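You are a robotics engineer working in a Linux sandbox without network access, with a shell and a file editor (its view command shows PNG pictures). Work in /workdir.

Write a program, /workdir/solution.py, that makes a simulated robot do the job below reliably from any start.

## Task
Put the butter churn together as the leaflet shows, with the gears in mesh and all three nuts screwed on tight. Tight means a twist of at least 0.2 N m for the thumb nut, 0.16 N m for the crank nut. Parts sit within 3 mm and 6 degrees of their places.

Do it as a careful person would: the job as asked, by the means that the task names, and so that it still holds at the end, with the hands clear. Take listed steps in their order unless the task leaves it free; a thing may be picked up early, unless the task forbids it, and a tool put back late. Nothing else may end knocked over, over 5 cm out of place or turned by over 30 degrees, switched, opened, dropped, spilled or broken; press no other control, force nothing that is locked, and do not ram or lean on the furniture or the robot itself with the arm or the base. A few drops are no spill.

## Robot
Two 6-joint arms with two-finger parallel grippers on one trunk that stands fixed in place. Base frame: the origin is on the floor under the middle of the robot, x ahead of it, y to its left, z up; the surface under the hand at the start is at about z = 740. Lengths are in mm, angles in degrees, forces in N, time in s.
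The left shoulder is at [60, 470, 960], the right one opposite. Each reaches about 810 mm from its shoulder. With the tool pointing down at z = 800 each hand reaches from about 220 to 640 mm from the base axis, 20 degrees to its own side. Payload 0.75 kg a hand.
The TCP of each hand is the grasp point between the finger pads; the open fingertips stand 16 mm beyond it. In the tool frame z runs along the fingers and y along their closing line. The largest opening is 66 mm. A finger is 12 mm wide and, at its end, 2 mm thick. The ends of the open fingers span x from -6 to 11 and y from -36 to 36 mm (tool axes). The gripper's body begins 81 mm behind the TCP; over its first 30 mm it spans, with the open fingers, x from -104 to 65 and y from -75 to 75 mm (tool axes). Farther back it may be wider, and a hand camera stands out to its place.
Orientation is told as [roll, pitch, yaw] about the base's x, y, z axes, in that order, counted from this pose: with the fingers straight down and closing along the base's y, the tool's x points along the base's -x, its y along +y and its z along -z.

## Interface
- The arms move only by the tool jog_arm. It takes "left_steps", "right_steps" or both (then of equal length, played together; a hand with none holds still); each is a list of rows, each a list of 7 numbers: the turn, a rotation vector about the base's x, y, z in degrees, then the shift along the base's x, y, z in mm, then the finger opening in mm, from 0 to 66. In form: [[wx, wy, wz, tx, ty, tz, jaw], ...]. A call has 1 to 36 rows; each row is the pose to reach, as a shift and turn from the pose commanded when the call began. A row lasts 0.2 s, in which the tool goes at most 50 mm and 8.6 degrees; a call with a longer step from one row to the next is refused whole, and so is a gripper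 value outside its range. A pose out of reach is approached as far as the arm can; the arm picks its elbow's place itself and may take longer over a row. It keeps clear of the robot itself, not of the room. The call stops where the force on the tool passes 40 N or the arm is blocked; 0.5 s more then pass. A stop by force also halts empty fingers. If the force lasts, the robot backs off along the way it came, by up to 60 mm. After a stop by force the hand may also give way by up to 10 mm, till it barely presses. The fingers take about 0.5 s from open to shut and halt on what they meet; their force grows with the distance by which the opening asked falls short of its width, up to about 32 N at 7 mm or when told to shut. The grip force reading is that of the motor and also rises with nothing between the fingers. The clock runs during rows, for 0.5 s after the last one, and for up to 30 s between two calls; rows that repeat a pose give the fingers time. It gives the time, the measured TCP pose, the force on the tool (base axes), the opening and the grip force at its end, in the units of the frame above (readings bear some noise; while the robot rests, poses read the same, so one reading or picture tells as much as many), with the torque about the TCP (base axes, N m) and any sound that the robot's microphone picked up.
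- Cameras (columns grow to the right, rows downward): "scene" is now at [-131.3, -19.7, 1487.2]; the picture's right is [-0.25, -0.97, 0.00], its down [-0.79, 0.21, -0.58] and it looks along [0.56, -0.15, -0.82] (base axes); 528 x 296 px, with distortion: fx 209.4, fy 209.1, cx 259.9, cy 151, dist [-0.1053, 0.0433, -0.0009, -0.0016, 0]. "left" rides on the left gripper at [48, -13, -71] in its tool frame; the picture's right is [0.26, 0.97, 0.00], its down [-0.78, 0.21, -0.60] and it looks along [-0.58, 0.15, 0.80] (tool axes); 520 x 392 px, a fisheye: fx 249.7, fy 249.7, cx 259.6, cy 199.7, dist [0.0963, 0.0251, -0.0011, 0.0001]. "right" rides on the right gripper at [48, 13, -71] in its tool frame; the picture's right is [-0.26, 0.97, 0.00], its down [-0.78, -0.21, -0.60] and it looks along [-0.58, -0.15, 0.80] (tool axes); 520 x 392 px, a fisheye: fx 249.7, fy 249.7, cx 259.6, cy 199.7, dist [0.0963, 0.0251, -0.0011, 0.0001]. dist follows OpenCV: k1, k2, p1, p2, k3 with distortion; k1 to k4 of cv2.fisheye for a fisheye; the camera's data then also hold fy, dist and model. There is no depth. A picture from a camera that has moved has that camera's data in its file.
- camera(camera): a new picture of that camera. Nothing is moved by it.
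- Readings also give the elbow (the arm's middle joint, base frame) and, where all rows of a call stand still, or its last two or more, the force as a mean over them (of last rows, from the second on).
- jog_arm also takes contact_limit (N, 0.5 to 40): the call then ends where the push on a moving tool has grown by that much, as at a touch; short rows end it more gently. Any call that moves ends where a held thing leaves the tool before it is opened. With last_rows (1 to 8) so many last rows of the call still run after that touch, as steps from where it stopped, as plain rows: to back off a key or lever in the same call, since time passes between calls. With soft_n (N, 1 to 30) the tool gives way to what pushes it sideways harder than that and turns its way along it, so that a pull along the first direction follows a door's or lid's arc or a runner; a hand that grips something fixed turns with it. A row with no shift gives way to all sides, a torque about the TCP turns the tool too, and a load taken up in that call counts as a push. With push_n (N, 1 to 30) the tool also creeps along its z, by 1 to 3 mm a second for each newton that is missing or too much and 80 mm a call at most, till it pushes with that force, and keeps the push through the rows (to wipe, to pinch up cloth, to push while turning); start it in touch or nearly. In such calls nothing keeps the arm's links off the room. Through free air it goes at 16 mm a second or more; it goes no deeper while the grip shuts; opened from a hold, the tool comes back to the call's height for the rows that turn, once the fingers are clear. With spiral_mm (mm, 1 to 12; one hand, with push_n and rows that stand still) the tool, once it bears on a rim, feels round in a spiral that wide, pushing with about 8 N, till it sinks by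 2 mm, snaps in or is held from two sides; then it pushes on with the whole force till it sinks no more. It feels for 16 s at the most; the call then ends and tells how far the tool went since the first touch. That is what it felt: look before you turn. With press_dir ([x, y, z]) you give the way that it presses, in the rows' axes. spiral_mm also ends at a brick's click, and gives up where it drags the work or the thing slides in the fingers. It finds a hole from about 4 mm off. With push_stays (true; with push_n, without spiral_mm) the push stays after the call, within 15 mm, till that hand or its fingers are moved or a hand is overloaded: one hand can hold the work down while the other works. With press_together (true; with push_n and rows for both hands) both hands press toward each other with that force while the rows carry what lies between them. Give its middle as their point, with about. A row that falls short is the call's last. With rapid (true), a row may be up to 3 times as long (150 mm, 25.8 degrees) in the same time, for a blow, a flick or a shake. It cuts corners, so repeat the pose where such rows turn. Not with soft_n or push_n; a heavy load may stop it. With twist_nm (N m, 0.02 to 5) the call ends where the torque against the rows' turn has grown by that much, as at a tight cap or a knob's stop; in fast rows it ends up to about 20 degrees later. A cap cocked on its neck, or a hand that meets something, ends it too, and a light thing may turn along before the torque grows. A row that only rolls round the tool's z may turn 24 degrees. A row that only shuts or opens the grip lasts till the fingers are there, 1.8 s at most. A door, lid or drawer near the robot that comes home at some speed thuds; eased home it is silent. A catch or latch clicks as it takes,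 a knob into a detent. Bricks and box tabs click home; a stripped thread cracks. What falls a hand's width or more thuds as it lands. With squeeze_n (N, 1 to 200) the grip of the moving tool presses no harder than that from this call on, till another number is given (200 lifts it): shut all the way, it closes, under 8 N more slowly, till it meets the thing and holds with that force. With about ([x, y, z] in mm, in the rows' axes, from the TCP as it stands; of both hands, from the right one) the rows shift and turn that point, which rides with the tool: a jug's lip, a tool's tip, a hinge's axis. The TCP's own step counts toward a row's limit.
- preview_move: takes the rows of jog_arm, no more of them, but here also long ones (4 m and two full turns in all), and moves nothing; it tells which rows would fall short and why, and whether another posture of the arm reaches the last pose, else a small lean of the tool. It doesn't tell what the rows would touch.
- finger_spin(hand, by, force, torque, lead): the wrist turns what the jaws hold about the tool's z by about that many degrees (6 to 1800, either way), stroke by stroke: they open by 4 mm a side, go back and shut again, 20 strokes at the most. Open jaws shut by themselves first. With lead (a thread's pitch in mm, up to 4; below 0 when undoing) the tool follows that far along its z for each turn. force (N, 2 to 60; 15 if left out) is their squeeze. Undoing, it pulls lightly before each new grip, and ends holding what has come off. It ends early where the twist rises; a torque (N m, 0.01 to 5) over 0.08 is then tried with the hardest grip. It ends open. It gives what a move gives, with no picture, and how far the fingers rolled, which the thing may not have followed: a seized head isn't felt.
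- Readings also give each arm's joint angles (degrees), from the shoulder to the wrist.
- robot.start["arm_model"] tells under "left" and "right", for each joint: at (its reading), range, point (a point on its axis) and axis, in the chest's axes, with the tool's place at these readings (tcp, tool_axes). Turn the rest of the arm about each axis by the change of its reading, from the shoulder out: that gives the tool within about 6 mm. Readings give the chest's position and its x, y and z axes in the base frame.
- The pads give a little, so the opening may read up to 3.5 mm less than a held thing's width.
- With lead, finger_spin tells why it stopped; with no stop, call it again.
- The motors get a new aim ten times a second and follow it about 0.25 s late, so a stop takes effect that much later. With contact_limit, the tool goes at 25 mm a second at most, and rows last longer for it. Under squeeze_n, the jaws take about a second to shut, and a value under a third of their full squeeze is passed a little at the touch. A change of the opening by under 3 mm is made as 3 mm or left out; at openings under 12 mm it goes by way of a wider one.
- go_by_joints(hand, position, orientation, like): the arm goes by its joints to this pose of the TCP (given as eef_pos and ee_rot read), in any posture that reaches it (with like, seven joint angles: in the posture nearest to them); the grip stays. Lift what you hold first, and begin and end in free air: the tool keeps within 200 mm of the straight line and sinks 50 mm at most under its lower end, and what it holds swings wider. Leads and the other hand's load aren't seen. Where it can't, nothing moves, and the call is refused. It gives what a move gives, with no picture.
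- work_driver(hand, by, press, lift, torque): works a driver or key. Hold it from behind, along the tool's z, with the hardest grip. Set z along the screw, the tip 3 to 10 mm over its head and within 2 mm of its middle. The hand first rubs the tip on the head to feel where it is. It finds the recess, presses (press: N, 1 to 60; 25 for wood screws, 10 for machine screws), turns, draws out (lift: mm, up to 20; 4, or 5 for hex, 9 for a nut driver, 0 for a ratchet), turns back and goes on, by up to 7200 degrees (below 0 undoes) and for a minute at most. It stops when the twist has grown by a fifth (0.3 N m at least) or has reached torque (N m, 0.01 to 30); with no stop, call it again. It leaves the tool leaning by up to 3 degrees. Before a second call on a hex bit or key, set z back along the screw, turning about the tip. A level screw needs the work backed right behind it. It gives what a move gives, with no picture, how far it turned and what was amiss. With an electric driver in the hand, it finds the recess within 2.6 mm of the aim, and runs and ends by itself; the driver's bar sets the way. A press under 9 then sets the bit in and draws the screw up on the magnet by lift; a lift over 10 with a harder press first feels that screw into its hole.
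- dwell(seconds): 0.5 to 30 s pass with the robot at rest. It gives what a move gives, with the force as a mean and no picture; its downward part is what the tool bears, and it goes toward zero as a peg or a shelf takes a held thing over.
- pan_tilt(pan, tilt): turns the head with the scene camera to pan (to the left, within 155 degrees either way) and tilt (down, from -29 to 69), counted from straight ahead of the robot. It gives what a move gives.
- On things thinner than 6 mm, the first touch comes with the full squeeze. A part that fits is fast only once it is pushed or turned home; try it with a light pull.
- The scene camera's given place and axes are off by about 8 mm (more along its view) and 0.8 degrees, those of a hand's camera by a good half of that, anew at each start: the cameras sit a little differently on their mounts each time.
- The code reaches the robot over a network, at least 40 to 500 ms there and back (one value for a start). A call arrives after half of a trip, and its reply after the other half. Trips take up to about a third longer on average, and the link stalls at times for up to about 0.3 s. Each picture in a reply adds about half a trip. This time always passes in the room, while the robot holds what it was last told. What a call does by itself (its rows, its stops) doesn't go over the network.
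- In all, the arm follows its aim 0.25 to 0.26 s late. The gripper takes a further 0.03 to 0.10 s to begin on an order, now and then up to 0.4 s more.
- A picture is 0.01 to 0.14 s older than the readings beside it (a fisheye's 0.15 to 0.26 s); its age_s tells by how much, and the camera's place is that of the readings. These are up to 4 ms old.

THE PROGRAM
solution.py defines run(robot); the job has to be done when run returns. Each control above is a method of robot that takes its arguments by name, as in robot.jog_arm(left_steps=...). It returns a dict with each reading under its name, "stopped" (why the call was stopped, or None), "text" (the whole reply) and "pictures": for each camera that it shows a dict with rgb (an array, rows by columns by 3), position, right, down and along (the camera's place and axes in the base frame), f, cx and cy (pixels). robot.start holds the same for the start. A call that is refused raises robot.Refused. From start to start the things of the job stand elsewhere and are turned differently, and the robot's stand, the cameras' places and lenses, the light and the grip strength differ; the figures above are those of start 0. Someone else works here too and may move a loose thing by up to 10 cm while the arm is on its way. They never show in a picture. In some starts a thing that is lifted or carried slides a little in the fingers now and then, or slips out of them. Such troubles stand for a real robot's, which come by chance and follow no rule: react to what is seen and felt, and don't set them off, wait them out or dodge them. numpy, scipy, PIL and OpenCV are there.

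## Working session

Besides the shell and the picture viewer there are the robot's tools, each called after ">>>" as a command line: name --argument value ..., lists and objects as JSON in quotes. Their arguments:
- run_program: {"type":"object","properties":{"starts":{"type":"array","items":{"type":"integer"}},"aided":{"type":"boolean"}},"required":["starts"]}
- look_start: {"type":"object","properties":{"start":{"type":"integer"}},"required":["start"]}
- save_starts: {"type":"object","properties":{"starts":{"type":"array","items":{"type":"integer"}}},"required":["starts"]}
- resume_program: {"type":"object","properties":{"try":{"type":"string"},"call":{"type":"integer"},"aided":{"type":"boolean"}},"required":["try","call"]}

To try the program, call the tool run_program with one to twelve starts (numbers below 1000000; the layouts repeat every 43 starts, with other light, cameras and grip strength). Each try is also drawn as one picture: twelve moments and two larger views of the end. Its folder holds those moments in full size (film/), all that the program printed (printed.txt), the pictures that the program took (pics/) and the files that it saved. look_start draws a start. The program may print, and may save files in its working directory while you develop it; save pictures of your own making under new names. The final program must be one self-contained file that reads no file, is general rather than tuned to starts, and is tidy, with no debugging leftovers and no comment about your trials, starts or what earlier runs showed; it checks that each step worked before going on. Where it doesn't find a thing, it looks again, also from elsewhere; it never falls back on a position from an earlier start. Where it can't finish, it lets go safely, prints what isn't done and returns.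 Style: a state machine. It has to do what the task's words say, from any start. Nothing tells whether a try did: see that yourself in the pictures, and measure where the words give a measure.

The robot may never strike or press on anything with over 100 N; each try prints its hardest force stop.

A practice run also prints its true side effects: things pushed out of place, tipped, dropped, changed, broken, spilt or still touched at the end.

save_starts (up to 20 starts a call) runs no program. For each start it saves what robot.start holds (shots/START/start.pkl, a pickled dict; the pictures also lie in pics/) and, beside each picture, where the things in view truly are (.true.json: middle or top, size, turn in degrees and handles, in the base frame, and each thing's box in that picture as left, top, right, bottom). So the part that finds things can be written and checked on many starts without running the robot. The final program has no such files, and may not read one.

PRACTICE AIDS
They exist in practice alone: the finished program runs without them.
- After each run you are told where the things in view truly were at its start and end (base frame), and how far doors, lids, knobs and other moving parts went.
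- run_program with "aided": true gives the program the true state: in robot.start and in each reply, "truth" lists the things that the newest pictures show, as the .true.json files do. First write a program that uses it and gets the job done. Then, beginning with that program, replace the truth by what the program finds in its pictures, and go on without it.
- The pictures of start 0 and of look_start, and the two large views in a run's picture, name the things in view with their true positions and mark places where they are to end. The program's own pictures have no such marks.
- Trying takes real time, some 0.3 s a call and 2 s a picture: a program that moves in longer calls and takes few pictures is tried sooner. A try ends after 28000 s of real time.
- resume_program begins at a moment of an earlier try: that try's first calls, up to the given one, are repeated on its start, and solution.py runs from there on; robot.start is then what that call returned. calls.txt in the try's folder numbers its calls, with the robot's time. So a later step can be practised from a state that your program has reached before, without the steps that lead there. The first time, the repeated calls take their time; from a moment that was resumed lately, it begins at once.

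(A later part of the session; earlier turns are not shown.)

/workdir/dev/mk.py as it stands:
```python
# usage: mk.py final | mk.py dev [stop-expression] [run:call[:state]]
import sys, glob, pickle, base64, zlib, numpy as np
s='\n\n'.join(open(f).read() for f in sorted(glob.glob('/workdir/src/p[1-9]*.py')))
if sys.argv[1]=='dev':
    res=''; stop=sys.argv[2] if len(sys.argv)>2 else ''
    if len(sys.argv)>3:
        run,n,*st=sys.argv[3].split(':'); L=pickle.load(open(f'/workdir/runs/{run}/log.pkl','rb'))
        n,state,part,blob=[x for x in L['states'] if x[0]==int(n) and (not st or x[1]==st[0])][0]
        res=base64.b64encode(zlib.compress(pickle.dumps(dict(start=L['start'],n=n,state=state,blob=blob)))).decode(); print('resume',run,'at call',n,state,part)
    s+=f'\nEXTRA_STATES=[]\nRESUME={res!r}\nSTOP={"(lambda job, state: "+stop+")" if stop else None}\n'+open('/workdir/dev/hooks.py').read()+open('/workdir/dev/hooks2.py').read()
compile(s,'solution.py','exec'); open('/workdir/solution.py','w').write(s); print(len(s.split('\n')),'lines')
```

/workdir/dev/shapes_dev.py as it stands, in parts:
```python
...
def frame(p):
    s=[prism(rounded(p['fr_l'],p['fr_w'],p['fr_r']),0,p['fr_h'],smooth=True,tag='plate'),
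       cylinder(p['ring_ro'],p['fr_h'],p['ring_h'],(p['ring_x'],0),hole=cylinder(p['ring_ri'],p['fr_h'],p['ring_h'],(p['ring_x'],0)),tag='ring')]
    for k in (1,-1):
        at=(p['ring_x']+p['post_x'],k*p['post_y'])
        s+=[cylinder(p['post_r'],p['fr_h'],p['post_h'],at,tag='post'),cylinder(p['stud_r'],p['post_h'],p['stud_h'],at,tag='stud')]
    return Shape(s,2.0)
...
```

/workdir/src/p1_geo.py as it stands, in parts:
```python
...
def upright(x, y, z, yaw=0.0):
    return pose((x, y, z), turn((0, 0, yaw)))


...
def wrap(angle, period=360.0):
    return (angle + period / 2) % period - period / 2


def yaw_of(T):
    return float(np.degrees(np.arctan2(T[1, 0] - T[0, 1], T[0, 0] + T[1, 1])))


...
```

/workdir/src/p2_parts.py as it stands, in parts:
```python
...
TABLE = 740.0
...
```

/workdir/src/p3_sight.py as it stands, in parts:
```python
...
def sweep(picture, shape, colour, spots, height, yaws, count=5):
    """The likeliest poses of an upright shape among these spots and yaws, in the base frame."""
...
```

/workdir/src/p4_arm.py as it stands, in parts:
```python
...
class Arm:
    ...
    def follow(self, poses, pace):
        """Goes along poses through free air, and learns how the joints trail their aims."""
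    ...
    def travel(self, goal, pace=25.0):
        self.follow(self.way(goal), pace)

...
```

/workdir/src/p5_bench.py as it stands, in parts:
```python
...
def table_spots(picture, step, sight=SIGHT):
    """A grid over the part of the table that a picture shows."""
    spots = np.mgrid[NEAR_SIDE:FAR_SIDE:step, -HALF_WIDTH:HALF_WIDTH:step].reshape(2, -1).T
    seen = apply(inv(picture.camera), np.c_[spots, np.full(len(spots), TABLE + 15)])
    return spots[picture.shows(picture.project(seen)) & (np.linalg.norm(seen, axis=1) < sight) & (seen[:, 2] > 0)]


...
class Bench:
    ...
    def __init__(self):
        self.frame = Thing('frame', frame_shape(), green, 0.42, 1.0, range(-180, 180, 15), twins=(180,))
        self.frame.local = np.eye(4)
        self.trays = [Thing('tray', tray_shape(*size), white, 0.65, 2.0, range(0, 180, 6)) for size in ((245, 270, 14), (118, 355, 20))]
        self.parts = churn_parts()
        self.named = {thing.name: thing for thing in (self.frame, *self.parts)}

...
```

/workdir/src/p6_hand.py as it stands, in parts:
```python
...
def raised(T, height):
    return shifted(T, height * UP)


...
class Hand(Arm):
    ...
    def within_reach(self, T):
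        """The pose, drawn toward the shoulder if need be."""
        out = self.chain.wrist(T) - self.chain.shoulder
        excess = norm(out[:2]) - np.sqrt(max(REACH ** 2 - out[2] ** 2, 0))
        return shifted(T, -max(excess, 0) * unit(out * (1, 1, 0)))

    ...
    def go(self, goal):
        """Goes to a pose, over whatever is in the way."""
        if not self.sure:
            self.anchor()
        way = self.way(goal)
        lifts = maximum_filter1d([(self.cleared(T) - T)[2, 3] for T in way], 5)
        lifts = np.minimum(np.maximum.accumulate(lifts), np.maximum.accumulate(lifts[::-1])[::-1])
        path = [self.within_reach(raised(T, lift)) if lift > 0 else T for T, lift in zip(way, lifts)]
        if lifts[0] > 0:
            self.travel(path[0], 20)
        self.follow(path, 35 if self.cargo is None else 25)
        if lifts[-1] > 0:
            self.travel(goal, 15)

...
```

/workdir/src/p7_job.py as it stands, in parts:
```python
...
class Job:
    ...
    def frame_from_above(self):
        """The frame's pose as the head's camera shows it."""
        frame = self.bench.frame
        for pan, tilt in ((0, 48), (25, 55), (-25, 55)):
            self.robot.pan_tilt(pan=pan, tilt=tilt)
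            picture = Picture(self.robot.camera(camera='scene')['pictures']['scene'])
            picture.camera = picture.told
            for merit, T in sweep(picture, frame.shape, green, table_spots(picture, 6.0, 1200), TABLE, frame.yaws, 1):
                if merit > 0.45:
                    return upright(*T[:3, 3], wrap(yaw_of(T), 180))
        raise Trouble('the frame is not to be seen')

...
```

```bash
cd /workdir; python3 - <<'E'
s=open('src/p6_hand.py').read()
s=s.replace("""        path = [self.within_reach(raised(T, lift)) if lift > 0 else T for T, lift in zip(way, lifts)]
        if lifts[0] > 0:
            self.travel(path[0], 20)
        self.follow(path, 35 if self.cargo is None else 25)
""","""        path = [self.within_reach(raised(T, lift)) for T, lift in zip(way, lifts)]
        if lifts[0] > 0:
            self.travel(path[0], 20)
        self.follow([self.pose, *path[1:]], 35 if self.cargo is None else 25)
""")
open('src/p6_hand.py','w').write(s)
s=open('src/p7_job.py').read()
s=s.replace("""            for merit, T in sweep(picture, frame.shape, green, table_spots(picture, 6.0, 1200), TABLE, frame.yaws, 1):
                if merit > 0.45:
                    return upright(*T[:3, 3], wrap(yaw_of(T), 180))
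""","""            spots = table_spots(picture, 7.0, 1200)
            spots = spots[np.abs(spots[:, 1] - 12 * pan) < 300]
            for merit, T in sweep(picture, frame.shape, green, spots, TABLE, frame.yaws, 1):
                if merit > 0.45:
                    return T
""")
open('src/p7_job.py','w').write(s)
s=open('src/p5_bench.py').read()
s=s.replace("range(-180, 180, 15), twins=(180,)","range(-90, 90, 15), twins=(180,)")
open('src/p5_bench.py','w').write(s)
E
cd dev; python3 mk.py dev "sum(job.setbacks.values())>=3"; head -20 ../runs/025_start1/out.txt | cut -c1-200
```

```text
2035 lines
== 0 start  t=0.0 real=0
== 4 locate jar t=8.1 real=4
  8 see frame 0.73/739/1.95 by [ -6.  -13.3  -2.3  -1.1   1.3  -1.6] err [-6.3 -5.3 -2.3] -1.6
  10 see frame 0.71/739/1.96 by [ 1.6  0.5  0.5  0.6 -0.5  0.1] err [5.6 4.3 0.5] -1.6
  12 see frame 0.66/625/1.97 by [ 1.5 -0.1  1.9  0.1 -0.2  0.2] err [6.7 6.  1.9] 0.1
  14 see frame 0.71/699/1.87 by [-1.   1.7  0.9  0.2  0.1  0.2] err [5.3 6.9 0.9] 0.2
  17 see frame 0.65/739/1.89 by [ -5.9 -29.4 -12.9  -4.7   0.8   2.7] err [  0.4 -23.7 -12.9] 3.0
  19 see frame 0.63/740/1.85 by [ 1.6  1.   1.3  0.1 -0.3  0.1] err [12.6 12.   1.3] 1.1
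  21 see frame 0.65/683/1.85 by [-0.  -0.2  1.3 -0.5 -0.5 -0.4] err [9.5 9.1 1.3] 0.4
locate: the right hand cannot reach [461.   9. 943.]
== 21 recover jar t=59.0 real=80
  22 slide  gap  F [ 0.  1. -4.] []
  23 slide  gap  F [-10. -10.  -4.] []
== 23 locate jar t=63.6 real=81
  28 see frame 0.71/739/1.91 by [ 9.8  1.4 -0.5  0.1  0.4  0.9] err [ 9.5  9.4 -0.5] 0.9
  30 see frame 0.71/739/1.97 by [ 0.9  0.7  1.2  0.4 -0.8  0.1] err [8.1 2.1 1.2] -1.5
  32 see frame 0.68/633/2.02 by [ 0.1  0.2  1.2  0.1 -0.   0.3] err [7.9 4.  1.2] 0.3
  34 see frame 0.69/699/1.84 by [-0.5  2.   0.2  0.  -0.2  0.1] err [7.3 5.2 0.2] 0.0
  37 see frame 0.64/739/1.89 by [ -6.8 -28.7 -11.6  -4.7   0.5   2.6] err [  0.5 -23.7 -11.6] 3.0
  39 see frame 0.65/740/1.88 by [ 2.1  0.2 -0.2  0.   0.   0.1] err [12.8  9.2 -0.2] 1.1
```

>>> run_program --starts '[1,15]' --aided true

```text
start 1: the program ran to its end; ended at 1144 s after 600 calls; force stops 0; side effects: none; picture: runs/026_start1/film.png
truly, at the start (base frame, mm): churn frame middle [523.0, 40.0, 814.0], turned -90.0 degrees; churn jar middle [574.0, 249.0, 796.0], turned -93.0 degrees; churn paddle middle [542.0, 495.0, 817.0], turned -16.0 degrees; churn lid middle [579.0, 382.0, 759.0], turned -93.0 degrees; churn bridge middle [578.0, -180.0, 768.0], turned -90.0 degrees; small gear middle [538.0, -112.0, 754.0], turned -90.0 degrees; large gear middle [456.0, -128.0, 760.0], turned -90.0 degrees; crank middle [295.0, -279.0, 757.0], turned -155.0 degrees; thumb nut middle [619.0, -298.0, 753.0], turned 31.0 degrees; thumb nut middle [569.0, -300.0, 753.0], turned -85.0 degrees; crank nut middle [501.0, -221.0, 755.0], turned -45.0 degrees; tablet dish middle [490.0, 895.0, 910.0], turned 180.0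 degrees; coffee jug middle [627.0, 700.0, 975.0], turned 0.0 degrees; enamel tray middle [518.0, -210.0, 747.0], turned -90.0 degrees; right buffet top drawer middle [575.0, 900.0, 776.0], slid to 0.0 (shut 0.0, open 290.0); radio volume knob middle [749.0, 688.0, 956.0], turned to 0.0 degrees (shut 0.0, open 270.0)
truly, at the end (base frame, mm): churn frame middle [278.0, -52.0, 814.0], turned -96.0 degrees; churn jar middle [278.0, -52.0, 802.0], turned -123.0 degrees; churn paddle middle [278.0, -52.0, 829.0], turned -83.0 degrees; churn lid middle [278.0, -52.0, 859.0], turned -151.0 degrees; churn bridge middle [269.0, -51.0, 895.0], turned -96.0 degrees; small gear middle [278.0, -52.0, 890.0], turned 6.0 degrees; large gear middle [237.0, -48.0, 895.0], turned -88.0 degrees; crank middle [237.0, -51.0, 919.0], turned -87.0 degrees; thumb nut middle [307.0, 9.0, 888.0], turned -30.0 degrees; thumb nut middle [293.0, -118.0, 888.0], turned 163.0 degrees; crank nut middle [236.0, -48.0, 919.0], turned -74.0 degrees; enamel tray middle [518.0, -210.0, 747.0], turned -90.0 degrees; enamel tray middle [578.0, 368.0, 750.0], turned -93.0 degrees; coffee jug middle [627.0, 700.0, 975.0], turned 0.0 degrees
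truly, parts that move: right buffet top drawer slides from 0 (shut) to 290 (open) mm: 0 at the start, 0 to 0 on the way, 0 at the end; radio volume knob turns from 0 (shut) to 270 (open) degrees: 0 at the start, 0 to 0 on the way, 0 at the end; radio tuning knob turns from 0 (shut) to 270 (open) degrees: 0 at the start, 0 to 0 on the way, 0 at the end
screw: the crank nut is not tight yet
The churn is put together. calls 600 real 779

start 15: the program ran to its end; ended at 964 s after 478 calls; force stops 0; side effects: none; picture: runs/026_start15/film.png
truly, at the start (base frame, mm): churn frame middle [523.0, -60.0, 814.0], turned -90.0 degrees; churn jar middle [562.0, 147.0, 796.0], turned -92.0 degrees; churn paddle middle [568.0, 394.0, 817.0], turned -92.0 degrees; churn lid middle [564.0, 280.0, 759.0], turned -92.0 degrees; churn bridge middle [578.0, -280.0, 768.0], turned -90.0 degrees; small gear middle [455.0, -292.0, 754.0], turned 158.0 degrees; large gear middle [456.0, -228.0, 760.0], turned -90.0 degrees; crank middle [294.0, -324.0, 757.0], turned 64.0 degrees; thumb nut middle [647.0, -459.0, 747.0], turned 2.0 degrees; thumb nut middle [456.0, -350.0, 753.0], turned -171.0 degrees; crank nut middle [494.0, -395.0, 755.0], turned -74.0 degrees; enamel tray middle [518.0, -310.0, 747.0], turned -90.0 degrees; enamel tray middle [564.0, 266.0, 750.0], turned -92.0 degrees
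truly, at the end (base frame, mm): churn frame middle [295.0, -55.0, 814.0], turned -91.0 degrees; churn jar middle [296.0, -56.0, 802.0], turned -134.0 degrees; churn paddle middle [295.0, -56.0, 829.0], turned -154.0 degrees; churn lid middle [295.0, -56.0, 859.0], turned -132.0 degrees; churn bridge middle [285.0, -55.0, 895.0], turned -91.0 degrees; small gear middle [455.0, -293.0, 754.0], turned 158.0 degrees; large gear middle [456.0, -229.0, 760.0], turned -90.0 degrees; crank middle [294.0, -324.0, 757.0], turned 64.0 degrees; thumb nut middle [318.0, 8.0, 888.0], turned 44.0 degrees; thumb nut middle [317.0, -120.0, 888.0], turned 76.0 degrees; crank nut middle [494.0, -396.0, 755.0], turned -74.0 degrees; coffee jug middle [627.0, 600.0, 975.0], turned 0.0 degrees; enamel tray middle [563.0, 266.0, 750.0], turned -92.0 degrees; radio tuning knob middle [749.0, 541.0, 956.0], turned to 0.0 degrees (shut 0.0, open 270.0)
truly, parts that move: radio tuning knob turns from 0 (shut) to 270 (open) degrees: 0 at the start, 0 to 0 on the way, 0 at the end; radio volume knob turns from 0 (shut) to 270 (open) degrees: 0 at the start, 0 to 0 on the way, 0 at the end
put_on: the paddle slipped out of the left hand
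screw: the first thumb nut is not tight yet
screw: the second thumb nut is not tight yet calls 478 real 644
```

```bash
cd /workdir/runs; sed -n '3,$p' 026_start15/out.txt | grep -v "roll 2 " | cut -c1-175 | head -230
```

```text
  8 see frame 0.65/739/1.81 by [29.6  8.9 -5.6  4.3 -4.  -3.5] err [16.3 10.9 -5.6] -3.5
  10 see frame 0.65/740/1.78 by [ 0.8 -0.7  0.4  0.2  0.   0.2] err [-13.5 -19.4   0.4] -2.3
  12 see frame 0.71/626/1.96 by [-0.  -0.2  0.8  0.2  0.   0.1] err [-15.  -17.9   0.8] -2.1
  14 see frame 0.71/687/1.87 by [ 0.2  0.6  1.2 -0.  -0.2  0. ] err [-14.2 -18.7   1.2] -2.2
  17 see frame 0.78/738/2.13 by [ 8.5 33.2 -6.3  3.   2.   2.7] err [-4.6 14.2 -6.3] 0.7
  19 see frame 0.74/738/2.03 by [1.  6.4 0.9 0.3 0.1 0.6] err [2.9 1.1 0.9] 0.3
  21 see frame 0.72/692/1.95 by [-2.   3.2  4.7  0.7 -0.4 -0.9] err [-1.8 -4.4  4.7] -0.8
  23 see frame 0.79/633/2.18 by [-1.3 -0.7  4.2  0.   0.1 -0.3] err [-1.7 -8.7  4.2] -0.4
  errors [array([-1.45, -0.63,  0.39,  5.29, -0.61,  2.13,  0.37,  0.05]), array([ 0.84, -0.31,  0.47, -3.56,  0.7 ,  0.07,  0.19,  0.02])] marks [[522.5, -67.0, -0.3]] [2, 0,
== 26 survey jar t=59.9 real=38
39 discover tray [ 515 -318  740] | tray [564 261 740] | jar - | paddle [569 390 746] err [ 0.7 -4.2  0. ] 0.2 | lid [563 274 746] err [-1.3 -5.5  0. ] | bridge [ 586 -288  74
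57 discover jar [564 142 746] err [ 1.6 -5.1  0. ] | second thumb nut [ 642 -463  740] err [-5.4 -3.7  0. ]
== 57 draw_in  t=153.5 real=186
  grasp left frame at [523. -67. 740.] cost 0.2 lean 32 j5 -11 room 10.1 stretch 571
  59 see frame 0.72/532/1.90 by [-1.   0.   0.7  0.1  0.1 -0.3] err [-0.8 -6.9  0.7] -0.6
  61 see frame 0.67/473/1.79 by [ 0.1 -0.6  0.1 -0.  -0.1 -0.1] err [-0.7 -7.5  0.8] -0.7
  70 settle 8 UNSETTLED [ 0.5 -0.2  1.5  0.6  0.4 -0.1]
  grasp right frame at [522. -68. 741.] cost 0.2 lean 32 j5 -14 room 30.0 stretch 484
  72 see frame 0.75/541/2.04 by [-1.4  2.2  0.3  0.1  0.2  0.6] err [-2.  -5.3  1.1] -0.1
  74 see frame 0.74/482/2.02 by [ 0.3  0.3  0.4 -0.1  0.1  0. ] err [-1.8 -5.   1.5] -0.1
  79 settle 4  [-0.2  0.3  0.4 -0.2  0.2 -0.5]
  80 clasp post 12.7 (11.0) force 20.9
  81 clasp post 12.7 (11.0) force 21.1
== 94 locate jar t=219.0 real=211
  100 see frame 0.75/735/2.02 by [ 9.1 -1.8 -2.9 -0.4 -0.1  0.1] err [-0.2 -5.8 -2.9] 0.1
  102 see frame 0.73/730/1.83 by [-0.  -3.4  1.6 -0.2  0.  -0.4] err [-0.4 -7.5  1.6] -0.2
  104 see frame 0.77/583/2.00 by [-0.7  0.4  0.8  0.3 -0.1 -0.3] err [-1.6 -3.6  0.8] -0.3
  106 see frame 0.71/690/1.96 by [-0.5 -0.5 -3.4 -1.1  0.5  0.1] err [-1.5 -5.3 -3.4] -0.1
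  109 see frame 0.77/665/2.04 by [ 0.8 -3.2 -0.7 -0.1  0.2  0.1] err [-0.2 -6.5 -0.7] 0.2
  111 see frame 0.76/740/2.16 by [-0.6  1.6 -0.  -0.   0.3  0. ] err [ 0.1 -1.8 -0. ] 0.3
  113 see frame 0.76/690/2.10 by [-0.1 -1.5  1.2  0.4 -0.3 -0.1] err [ 0.2 -4.9  1.2] 0.2
  115 see frame 0.82/599/2.13 by [-0.1 -0.   0.8  0.3 -0.1  0.1] err [ 0.2 -3.9  0.8] 0.2
  errors [array([-1.46, -0.91,  0.74,  5.09, -0.65,  2.44,  0.45,  0.46]), array([ 0.98, -0.  ,  0.04, -3.48,  0.81, -0.13, -0.06, -0.11])] marks [[522.4, -64.8, -0.1], [294.6
== 118 aim jar t=282.2 real=248
== 118 find jar t=282.2 real=248
  120 see jar 0.55/393/1.11 by [-2.7  2.4  2.1  0.4  0.5  8. ] err [-1.4 -3.1  2.1]
  120 see lid 0.86/280/1.51 by [-0.8  1.6  6.   0.1 -0.2 -0.6] err [-2. -4.  6.]
== 120 pick jar t=288.0 real=251
  grasp left jar at [561. 144. 746.] cost 0.1 lean 20 j5 4 room 30.0 stretch 535
  122 see jar 0.64/371/1.18 by [ 0.5 -1.   1.4  0.3 -0.3  6.7] err [-0.7 -4.   1.4]
  124 see jar 0.63/361/1.21 by [-0.3 -0.5  0.9  0.2 -0.3 -0.3] err [-0.7 -4.5  2.3]
  133 settle 8 UNSETTLED [ 0.5 -0.2  0.7 -0.2  0.2 -0.5]
  134 clasp jar 4.2 (4.0) force 20.5
  136 see jar* 0.59/282/1.17 by [-2.6 -1.9 -1.5 -2.7  0.1  2.8] err [-1.4 -5.   3.4] tilt 2
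  136 see jar* 0.64/281/1.22 by [-2.6 -2.  -1.5 -2.7  0.1  2.1] err [-1.3 -5.   3.3] tilt 2
== 136 put_on jar t=308.3 real=261
  seat (0.0,0.0,11.5 yaw -20.0 tilt 0.0) held [-30.8  45.  -84.9   6.1  18.   50.1]
  139 see jar* 0.63/282/1.23 by [-0.3 -0.5 -0.5 -0.3  0.1  0. ] err [-1.8 -4.9  2.6]
  139 see jar* 0.62/282/1.22 by [-0.3 -0.5 -0.5 -0.3  0.1  0.2] err [-1.8 -4.9  2.6]
  139 see frame 0.76/258/2.14 by [-2.3 -2.  -1.4  0.   0.3  0.2] err [-2.  -6.1 -1.4] 0.3
  142 see jar* 0.71/282/1.37 by [-0.5 -0.5 -0.3 -0.4  0.1  0.2] err [-1.9 -3.8  2.5]
  142 see jar* 0.72/282/1.37 by [-0.5 -0.5 -0.3 -0.4  0.1  0.3] err [-1.9 -3.9  2.5]
  142 see frame 0.64/359/1.56 by [ 1.4  1.6  3.2 -0.2 -0.5 -0.1] err [-0.6 -4.5  1.8] 0.3
  147 settle 4 UNSETTLED [-0.1  2.  -0.8  0.5 -0.4 -0.2]
  148 see jar* 0.72/283/1.35 by [-0.6 -0.5 -0.4 -0.4  0.2  0.3] err [-1.3 -4.4  2.9]
  148 see jar* 0.71/283/1.34 by [-0.6 -0.5 -0.4 -0.4  0.2  0.3] err [-1.3 -4.4  2.9]
  148 see frame 0.61/342/1.55 by [-0.2 -0.3  0.4 -0.1 -0.2 -0.1] err [-0.7 -4.8  2.2] 0.2
  149 dip [ -0.1   1.7 -12.2] gap [-1.8  2.3 -3.6  0.5  0.2 -0.2] F [-1.  5. -1.] []
  150 see jar* 0.74/283/1.40 by [-0.5 -0.4 -0.5 -0.3  0.1  0.3] err [-0.5 -5.   3.2]
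  150 see jar* 0.73/284/1.38 by [-0.5 -0.4 -0.5 -0.3  0.1 -0.9] err [-0.5 -5.   3.2]
  150 see frame 0.60/324/1.61 by [-0.   0.2  0.3 -0.  -0.2 -0. ] err [-0.8 -4.6  2.5] 0.2
  151 peck [-1.6  1.9 -0. ] gap [-0.8  0.1 -3.8  0.1 -0.  -0.3] F [-2.  6. -1.] []
  152 peck [-0.6  0.  -0. ] gap [ 0.3  0.9 -3.9  0.3 -0.2 -0.5] F [-1.  5. -2.] []
  153 peck [ 0.2  0.7 -0. ] gap [ 0.1  0.1 -3.7  0.2 -0.2 -0.4] F [ 0.  1. -1.] []
  154 see jar* 0.67/283/1.33 by [-0.6 -0.4 -0.6 -0.4  0.2  0.3] err [-1.7 -4.6  2.6]
  154 see jar* 0.66/284/1.31 by [-0.6 -0.4 -0.6 -0.4  0.2 -0.3] err [-1.6 -4.6  2.6]
  154 see frame 0.67/340/1.71 by [-0.  -0.5  0.2 -0.1 -0.4  0.1] err [-0.8 -5.1  2.8] 0.4
  155 peck [ 0.5  0.1 -0. ] gap [-0.8 -0.8 -3.8  0.1 -0.3 -0.1] F [-1.  4. -1.] []
  156 peck [-1.4 -0.8 -0. ] gap [ 0.9 -0.6 -2.7  0.1 -0.7 -0.4] F [-2.  6. -1.] []
== 159 inspect jar t=350.1 real=291
  160 see frame 0.68/496/1.63 by [-0.   1.4 -0.6  0.1 -0.  -0.1] err [-0.8 -3.7  2.2] 0.2
  160 see jar 0.63/351/1.17 by [-1.  -2.4  0.3 -0.1  0.1  0.4] err [-1.  -2.9  2. ]
== 160 aim paddle t=350.1 real=292
  162 see frame 0.63/588/1.56 by [ 0.8  0.8 -1.5  0.3  0.1 -0.6] err [-0.  -2.9  0.7] -0.4
  162 see jar 0.51/356/1.13 by [-0.7 -1.   0.9 -0.3  0.1 -0.2] err [-1.  -2.8  1.1]
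== 162 find paddle t=352.5 real=294
  164 see paddle 0.61/593/1.65 by [-2.3  1.5  1.4  0.9  0.1 -0.2] err [-0.6 -2.6  1.4] -0.0
  164 see lid 0.76/260/1.38 by [-1.   2.8  4.3 -0.2 -0.3 -0. ] err [-2.  -1.2  4.3]
== 164 pick paddle t=358.2 real=297
  grasp left paddle at [566. 391. 746.] cost 0.0 lean 20 j5 -2 room 30.0 stretch 454
  166 see paddle 0.73/625/1.75 by [-0.4 -1.5  2.1  0.6  0.1 -0.2] err [-1.  -4.1  2.1] -0.2
  168 see paddle 0.67/629/1.71 by [ 0.5 -0.1  0.5  0.5  0.1 -0.2] err [-0.5 -4.2  2.6] -0.5
  173 clasp paddle 9.0 (8.6) force 20.4
  175 see paddle* 0.70/570/1.88 by [ 1.   0.4  0.8  0.4 -0.5  0.2] err [-1.3 -3.6  3.3] 0.2
  175 see paddle* 0.70/570/1.87 by [ 0.9  0.3  0.9  0.4 -0.5  0.2] err [-1.4 -3.7  3.3] 0.2
== 175 put_on paddle t=372.7 real=306
  seat (-1.9,-1.5,18.0 yaw -59.4 tilt 0.0) held [ -39.1   -0.7 -114.1    1.1   19.5    7.3]
  176 !! stopped in row 7 (left hand): the held thing left the tool; the commanded pose is now the measured one ['stopped in row 7 (left hand): the held thing left the tool; t
put_on: the paddle slipped out of the left hand
== 176 recover paddle t=376.4 real=308
  180 slide  gap  F [ 2. -2. -3.] []
  181 slide  gap  F [ 0.  0. -4.] []
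== 181 aim paddle t=384.6 real=310
  184 see frame 0.65/629/1.57 by [ 0.6 -0.  -0.8  0.1  0.  -0.4] err [ 0.6 -2.9 -0.1] -0.7
  184 see jar 0.47/370/1.08 by [-0.5 -0.5  2.  -0.1  0.1 -0.1] err [-0.6 -2.7  1.4]
== 184 find paddle t=389.7 real=313
  186 see paddle 0.12/720/0.00 BAD by [-19.  -30.6   0.2   0.   -0.1  -2. ] err [-41.6 -74.9  -5.8] 9.0
  186 see lid 0.71/274/1.23 by [-0.8 -1.   6.3 -0.1 -0.4 -0. ] err [-2.8 -2.1  6.3]
186 discover paddle [531 335 746] err [-0.5 -2.2  0. ] -0.5
== 186 pick paddle t=394.6 real=318
  grasp left paddle at [531. 335. 746.] cost 0.0 lean 20 j5 -2 room 30.0 stretch 432
  188 see paddle 0.69/633/1.60 by [-1.3  0.1  0.8 -0.1 -0.5  0.1] err [-0.8 -3.5  0.8] -0.4
  190 see paddle 0.62/660/1.55 by [-0.5 -0.2  0.7 -0.1 -0.4  0. ] err [-0.8 -4.   1.5] -0.4
  194 clasp paddle 9.0 (8.6) force 21.1
  196 see paddle* 0.46/569/1.02 by [-0.2 -1.   0.1 -1.7 -0.1 -5.4] err [ 0.1 -3.3 31.3] 0.1
  196 see paddle* 0.45/570/1.01 by [-0.3 -1.1  0.6 -2.2 -0.2 -5.4] err [ 0.1 -3.4 31.8] 0.1
== 196 put_on paddle t=410.1 real=326
  seat (-2.3,-1.8,18.0 yaw 30.5 tilt 0.0) held [ -39.9    0.3 -113.6   14.5   14.    88.4]
  199 see paddle* 0.47/571/0.98 by [ 1.2  0.6 -0.3  0.4 -1.1  1.3] err [-0.3 -2.8 31.4] 0.8 tilt 2
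  199 see paddle* 0.45/571/0.94 by [ 0.8  0.5 -0.6  0.4 -0.1  0.9] err [-0.5 -3.1 31.1] 0.4 tilt 2
  199 see frame 0.57/296/1.36 by [-1.2 -0.7  0.9 -0.   0.1  1. ] err [-0.6 -3.6  0.8] 0.3
  201 see paddle* 0.46/569/0.96 by [ 0.6  0.6 -0.3  0.4 -0.   0.9] err [-2.4 -4.  32.5] 0.6 tilt 2
  201 see paddle* 0.45/570/0.95 by [ 0.6  0.6 -0.4  0.4 -0.   0.9] err [-2.4 -4.  32.4] 0.6 tilt 2
  201 see frame 0.56/309/1.34 by [ 0.2  0.4  0.2  0.3 -0.1 -0. ] err [-0.4 -3.2  1. ] 0.3
  206 settle 4 UNSETTLED [ -4.    7.1 -13.1   1.7   0.7  -0. ]
  207 see paddle* 0.47/555/1.02 by [ 0.8  5.3  0.1  2.5 -0.8  2.1] err [-1.6 -3.  32.3] 0.0 tilt 3
  207 see paddle* 0.46/557/0.99 by [ 0.7  5.3  0.2  2.4 -0.5  1.9] err [-1.6 -3.  32.4] -0.2 tilt 3
  207 see frame 0.72/313/1.64 by [-0.5 -0.9  0.9  0.1 -0.  -0.2] err [-0.9 -4.1  1.9] 0.1
  208 dip [ -2.3   2.1 -24.4] gap [ -4.9   9.6 -22.4   0.4   0.5  -1.5] F [-1.  5. 15.] []
  209 see paddle* 0.44/531/1.02 by [ 3.5 10.3  3.3  5.6 -2.2  2.2] err [-0.1 -1.7 30.3] 0.3 tilt 6
  209 see paddle* 0.45/532/1.02 by [ 3.4 10.4  3.6  5.7 -2.1  2.2] err [-0.4 -1.6 30.5] 0.2 tilt 6
  209 see frame 0.75/276/1.67 by [-0.4  0.1  0.5  0.2  0.   0.1] err [-1.3 -4.   2.5] 0.2
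  210 peck [-4.1  3.1 -0. ] gap [ -0.8  -2.4 -24.9  -4.   -0.5  -1.9] F [-1.  6. 17.] []
  211 peck [-0.7 -1.9 -0. ] gap [ -1.1  -0.8 -24.5  -3.5  -0.6  -2. ] F [-1.  5. 19.] []
  212 peck [-0.9 -0.6 -0. ] gap [ -0.5  -0.8 -24.5  -3.5  -0.8  -2. ] F [-1.  7. 16.] []
  213 see paddle* 0.43/561/0.98 by [ 4.7  4.3  2.7  2.9 -2.7  1.8] err [ 0.3 -3.6 28.5] 1.2 tilt 4
  213 see paddle* 0.64/582/1.48 by [  3.4  10.2 -21.8   5.2  -1.4   1. ] err [-3.7 -0.2  3.8] 0.5 tilt 4
  213 see frame 0.69/365/1.58 by [ 0.2 -0.3 -0.3  0.2 -0.1 -0.1] err [-1.2 -4.3  2.1] 0.1
  214 peck [0.  0.5 0. ] gap [-0.9  0.8  0.3 -2.7 -1.4 -1. ] F [ 0.  1. 17.] []
  215 dip [-0.   0.  -3.7] gap [-2.7  2.6  0.4 -2.5 -1.2 -1. ] F [0. 4. 9.] []
== 218 inspect paddle t=452.6 real=353
  219 see frame 0.69/449/1.54 by [ 0.5  0.8 -0.1  0.   0.1 -0.3] err [-0.6 -3.4  2. ] -0.2
  219 see paddle 0.58/648/1.29 by [ 0.2  9.8 -1.5 -0.4 -0.4 -1.5] err [-0.8 -3.4  0.6] -0.3
== 219 aim lid t=452.6 real=354
  221 see frame 0.63/607/1.58 by [ 0.5  0.7 -0.7  0.3  0.1 -0. ] err [-0.1 -2.8  1.3] -0.3
  221 see paddle 0.64/630/1.35 by [ 0.6 -0.8  0.  -0.2 -0.4  0.4] err [-0.6 -3.   1.3] 0.0
== 221 find lid t=455.1 real=355
  223 see lid 0.81/274/1.41 by [ 0.7 -0.7  5.4 -0.  -0.4 -0.2] err [-2.1 -2.8  5.4]
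== 223 pick lid t=460.1 real=357
  grasp left lid at [561. 277. 746.] cost 0.0 lean 10 j5 -2 room 20.7 stretch 504
  225 see lid 0.77/259/1.43 by [ 0.4 -1.4  4.6 -0.  -0.4 -0. ] err [-1.8 -4.2  4.6]
  227 see lid 0.78/241/1.47 by [ 0.4 -0.2 -0.8  0.2 -0.4 -0. ] err [-1.4 -4.4  3.7]
  234 settle 6  [ 0.4  0.3  0.5 -0.1 -0.1  0.1]
  235 clasp lid 22.5 (22.6) force 21.0
  237 see lid* 0.62/179/1.23 by [ 0.7 -0.4  0.4  0.2 -0.3 -0.1] err [-1.2 -4.5  3.5]
  237 see lid* 0.62/179/1.23 by [ 0.7 -0.4  0.5  0.2 -0.3 -0.1] err [-1.2 -4.5  3.5]
== 237 put_on lid t=477.6 real=365
  seat (-2.9,-2.1,106.0 yaw -39.7 tilt 0.0) held [ -6.1  -0.2 -29.9   1.8   9.6  19.1]
  239 see lid* 0.68/186/1.33 by [-0.2  0.2 -4.2  0.3 -0.3 -0.1] err [-1.9 -2.8  4.3]
  239 see lid* 0.69/185/1.33 by [-0.2  0.2 -4.2  0.3 -0.2 -0.1] err [-1.9 -2.8  4.2]
  239 see frame 0.66/221/1.63 by [ 0.  -1.  -0.9 -0.  -0.   0.1] err [-0.1 -3.8  0.4] -0.2
  241 see lid* 0.67/186/1.31 by [-0.2  0.2 -4.1  0.3 -0.2 -0.1] err [-2.3 -3.   4.2]
  241 see lid* 0.66/186/1.30 by [-0.2  0.2 -4.2  0.3 -0.2 -0.1] err [-2.3 -3.   4.2]
  241 see frame 0.66/224/1.63 by [-0.3  0.1  0.1 -0.   0.1  0.3] err [-0.4 -3.7  0.5] 0.1
  244 see lid* 0.68/185/1.33 by [-0.3  0.2 -4.2  0.3 -0.1 -0.1] err [-2.3 -2.7  4.8]
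  244 see lid* 0.68/187/1.33 by [-0.3  0.2 -4.3  0.3 -0.  -0.1] err [-2.3 -2.7  4.8]
  244 see frame 0.70/227/1.69 by [ 0.1 -0.4  0.3 -0.1 -0.  -0.1] err [-0.3 -4.   0.8] 0.0
  245 dip [  0.4   0.7 -12. ] gap [ -0.6   1.3 -47.7  -0.9  -0.2   0. ] F [ 1. -3.  2.] []
  246 slide  gap [ -0.1  -0.2 -30.7  -1.   -0.3   0.2] F [ 1. -3.  2.] []
  247 slide  gap [ -0.1  -0.1 -17.3  -0.7  -0.2   0.1] F [-0. -1.  2.] []
  248 slide  gap [-1.3 -0.5 -5.7 -0.7 -0.1  0. ] F [ 1. -2.  2.] []
  249 dip [-0.  -0.  -9.7] gap [-1.9 -0.  -2.7 -0.7 -0.   0.1] F [-1.  0.  8.] []
== 252 inspect lid t=504.4 real=379
  253 see frame 0.66/368/1.56 by [-0.   0.6  1.1  0.1  0.2 -0.2] err [-0.3 -2.5  2. ] -0.1
  253 see lid 0.78/230/1.47 by [-0.3  0.5  2.   0.5 -0.6  0.1] err [-1.4 -2.5  4. ]
== 253 aim bridge t=504.4 real=380
== 253 find bridge t=504.4 real=380
  256 see bridge 0.87/648/2.38 by [-0.7  3.4  0.3  0.   0.1  0.3] err [-2.9 -4.6  0.3] 0.0
  256 see second thumb nut 0.92/180/2.02 by [ 2.6  0.4  1.4 -0.1 -0.1 -0. ] err [-2.8 -3.3  1.4]
== 256 pick bridge t=512.7 real=383
  grasp right bridge at [ 585. -285.  746.] cost 0.4 lean 10 j5 25 room 19.6 stretch 503
  258 see bridge 0.78/449/2.07 by [ 0.2  0.8  0.6 -0.1  0.1  0.2] err [-2.7 -3.8  0.6] 0.2
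  260 see bridge 0.73/343/1.86 by [-0.1  0.4  0.3 -0.1  0.3 -0.1] err [-2.8 -3.4  0.9] 0.1
  264 clasp bridge 17.6 (17.5) force 21.2
  266 see bridge* 0.80/198/2.05 by [-0.2 -0.1  0.3  0.3 -0.5 -0.4] err [-2.6 -3.8  1.3] -0.3
  266 see bridge* 0.80/198/2.04 by [-0.2 -0.1  0.3  0.3 -0.5 -0.4] err [-2.6 -3.8  1.3] -0.3
== 266 put_on bridge t=526.3 real=391
  seat (0.0,0.0,133.0 yaw 0.0 tilt 0.0) held [ 20.   -0.1 -20.7   0.6   9.3  -0.5]
  269 see bridge* 0.75/198/1.83 by [ 0.1 -0.1 -0.1 -0.1  0.  -0. ] err [-0.5 -3.9  2.3] 0.1
  269 see bridge* 0.75/198/1.83 by [ 0.1 -0.1 -0.1 -0.1  0.  -0. ] err [-0.5 -3.9  2.3] 0.1
  269 see frame 0.80/346/2.06 by [ 0.5 -0.6  0.2  0.2 -0.1  0.5] err [ 0.2 -3.1  2.2] 0.4
  271 see bridge* 0.74/198/1.82 by [ 0.1 -0.1 -0.1 -0.1  0.  -0. ] err [-1.3 -3.5  3. ] 0.5
  271 see bridge* 0.75/198/1.83 by [ 0.1 -0.1 -0.1 -0.1  0.  -0. ] err [-1.3 -3.5  3. ] 0.5
  271 see frame 0.83/341/2.10 by [-0.3 -0.2 -0.   0.2 -0.1  0.1] err [-0.1 -3.3  2.2] 0.5
  274 see bridge* 0.71/194/1.73 by [ 0.   0.1 -0.1  0.   0.   0.2] err [-0.1 -3.5  3.2] -0.3
  274 see bridge* 0.71/194/1.73 by [ 0.   0.1 -0.1  0.   0.   0.2] err [-0.1 -3.5  3.2] -0.3
  274 see frame 0.80/295/2.16 by [ 0.4  0.3 -0.   0.2 -0.1 -0. ] err [ 0.3 -2.9  2.1] 0.5
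  275 dip [  0.7   1.  -12. ] gap [ -0.3  -1.5 -12.6   0.5  -0.2  -0.4] F [-1. -2.  4.] []
  276 see bridge* 0.76/182/1.84 by [ 0.1 -0.   1.   0.2 -2.1 -0. ] err [-0.1 -3.1  4.7] -0.3 tilt 2
  276 see bridge* 0.76/182/1.83 by [ 0.1  0.   1.   0.2 -2.1 -0. ] err [-0.1 -3.1  4.7] -0.3 tilt 2
  276 see frame 0.71/277/2.04 by [ 0.5  0.1  0.3 -0.3 -0.3 -0.6] err [ 0.8 -2.9  2.4] -0.1
  277 peck [-0.4 -0.3 -0. ] gap [-0.   0.7 -8.8  0.3  1.5 -0.1] F [-2. -4. -1.] []
  278 dip [ -0.   0. -12.] gap [-0.4  0.1 -0.1  0.8  1.2 -0.2] F [-4. -7.  2.] []
== 281 inspect bridge t=553.6 real=408
  282 see frame 0.78/300/2.11 by [-0.3 -0.3  0.3  0.  -0.3  0.2] err [ 0.5 -4.2  2.7] 0.1
  282 see bridge 0.78/405/1.93 by [ 0.5 -0.7 -0.9 -0.1 -0.7 -0.1] err [ 0.1 -4.5  2.8] 0.1
== 282 aim first thumb nut t=553.6 real=409
  284 see frame 0.74/285/1.92 by [-1.5 -1.  -1.1 -0.7 -0.7  0.5] err [-1.  -5.2  1.5] 0.6
  284 see bridge 0.83/384/2.01 by [ 2.3 -1.4  0.   0.1 -0.  -0.5] err [-0.4 -5.1  2.6] 0.1
== 284 find first thumb nut t=557.5 real=411
  286 see first thumb nut 0.92/186/2.58 by [ 1.4  1.  -1.4  0.   0.3 -2.7] err [-3.8 -3.7 -1.4]
  286 see small gear 0.76/464/1.36 by [ 1.6  1.  -2.3 -0.   0.1  0.2] err [-3.5 -3.2 -2.3] 30.2
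  286 see large gear 0.78/756/1.41 by [-1.8  2.4 -0.4  0.   0.1  0.8] err [-4.  -3.5 -0.4] 0.3
  286 see crank nut 0.83/226/2.15 by [ 1.4  2.   0.  -0.  -0.   0.1] err [-3.7 -3.7  0. ]
== 286 pick first thumb nut t=561.5 real=413
  grasp right first thumb nut at [ 452. -355.  746.] cost 0.0 lean 0 j5 0 room 9.0 stretch 409
  288 see first thumb nut 0.88/184/2.63 by [ 0.5  0.6 -0.5 -0.1  0.3 -8.7] err [-3.4 -3.1 -0.5]
  290 see first thumb nut 0.80/182/2.31 by [ 0.3  0.5  0.  -0.1  0.2  0. ] err [-2.9 -2.7 -0.4]
  295 clasp first thumb nut 26.3 (26.5) force 21.2
  297 see first thumb nut* 0.58/113/0.00 BAD by [-1.9 -0.3  2.6 -0.5  0.1  0. ] err [-3.7 -3.5  2.2]
  297 see first thumb nut* 0.59/113/0.00 BAD by [-2.1 -0.4  2.9 -0.5  0.1  0. ] err [-3.9 -3.5  2.5]
== 297 put_on first thumb nut t=576.8 real=420
  seat (22.1,-64.3,140.7 yaw 130.0 tilt 0.0) held [  1.3   0.  -20.5   0.1   0.1 -14.8]
  300 see first thumb nut* 0.82/114/2.17 by [-1.6 -0.3  1.1 -0.2  1.4  0. ] err [-1.1 -4.7  1.2]
  300 see first thumb nut* 0.83/114/2.19 by [-1.7 -0.3  1.2 -0.2  1.5  0. ] err [-1.  -4.8  1.3]
  300 see bridge 0.74/274/1.83 by [ 0.2  0.8 -0.8 -0.1 -0.3 -0.1] err [-0.3 -4.4  1.8] 0.1
  302 see first thumb nut* 0.83/115/2.18 by [-1.3 -0.3  0.8 -0.   0.9 -0. ] err [-1.5 -3.6  1.4]
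  302 see first thumb nut* 0.84/114/2.21 by [-1.3 -0.3  0.9 -0.   1.  -0. ] err [-1.5 -3.6  1.4]
  302 see bridge 0.73/277/1.77 by [-0.2  0.3 -0.1  0.1 -0.4  0. ] err [-0.4 -4.   1.7] 0.1
  305 see first thumb nut* 0.81/114/2.20 by [-1.4 -0.4  0.9 -0.4  1.2 -0. ] err [-0.7 -4.1  0.9]
  305 see first thumb nut* 0.82/114/2.21 by [-1.5 -0.4  1.  -0.4  1.3 -0. ] err [-0.7 -4.2  1. ]
  305 see bridge 0.79/266/1.88 by [ 0.2 -0.2  0.3  0.2 -0.7  0. ] err [-0.2 -4.3  2. ] 0.1
  306 dip [-0.6  0.3 -9.8] gap [-0.3 -2.2 -7.8 -0.2 -0.   0.4] F [-3. -4.  8.] []
  307 see first thumb nut* 0.82/114/2.21 by [-1.5 -0.4  1.  -0.3  1.2 -0. ] err [-0.9 -3.7  1.6]
  307 see first thumb nut* 0.83/114/2.22 by [-1.6 -0.4  1.1 -0.3  1.3 -0. ] err [-0.9 -3.8  1.7]
  307 see bridge 0.74/262/1.78 by [-0.6  0.2 -0.3  0.1 -0.4  0.1] err [-0.8 -4.   1.7] 0.2
  308 peck [-0.7 -1.4 -0. ] gap [-0.8 -0.5 -8.3  0.1  0.1  0.4] F [-2. -4.  6.] []
  309 see first thumb nut* 0.83/114/2.21 by [-1.5 -0.4  1.1 -0.2  1.3 -0. ] err [-1.  -4.1  1.8]
  309 see first thumb nut* 0.82/114/2.20 by [-1.6 -0.4  1.1 -0.3  1.4 -0. ] err [-1.  -4.1  1.8]
  309 see bridge 0.75/263/1.77 by [ 0.1 -0.1  0.2  0.2 -0.4 -0. ] err [-0.7 -4.1  1.9] 0.1
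```

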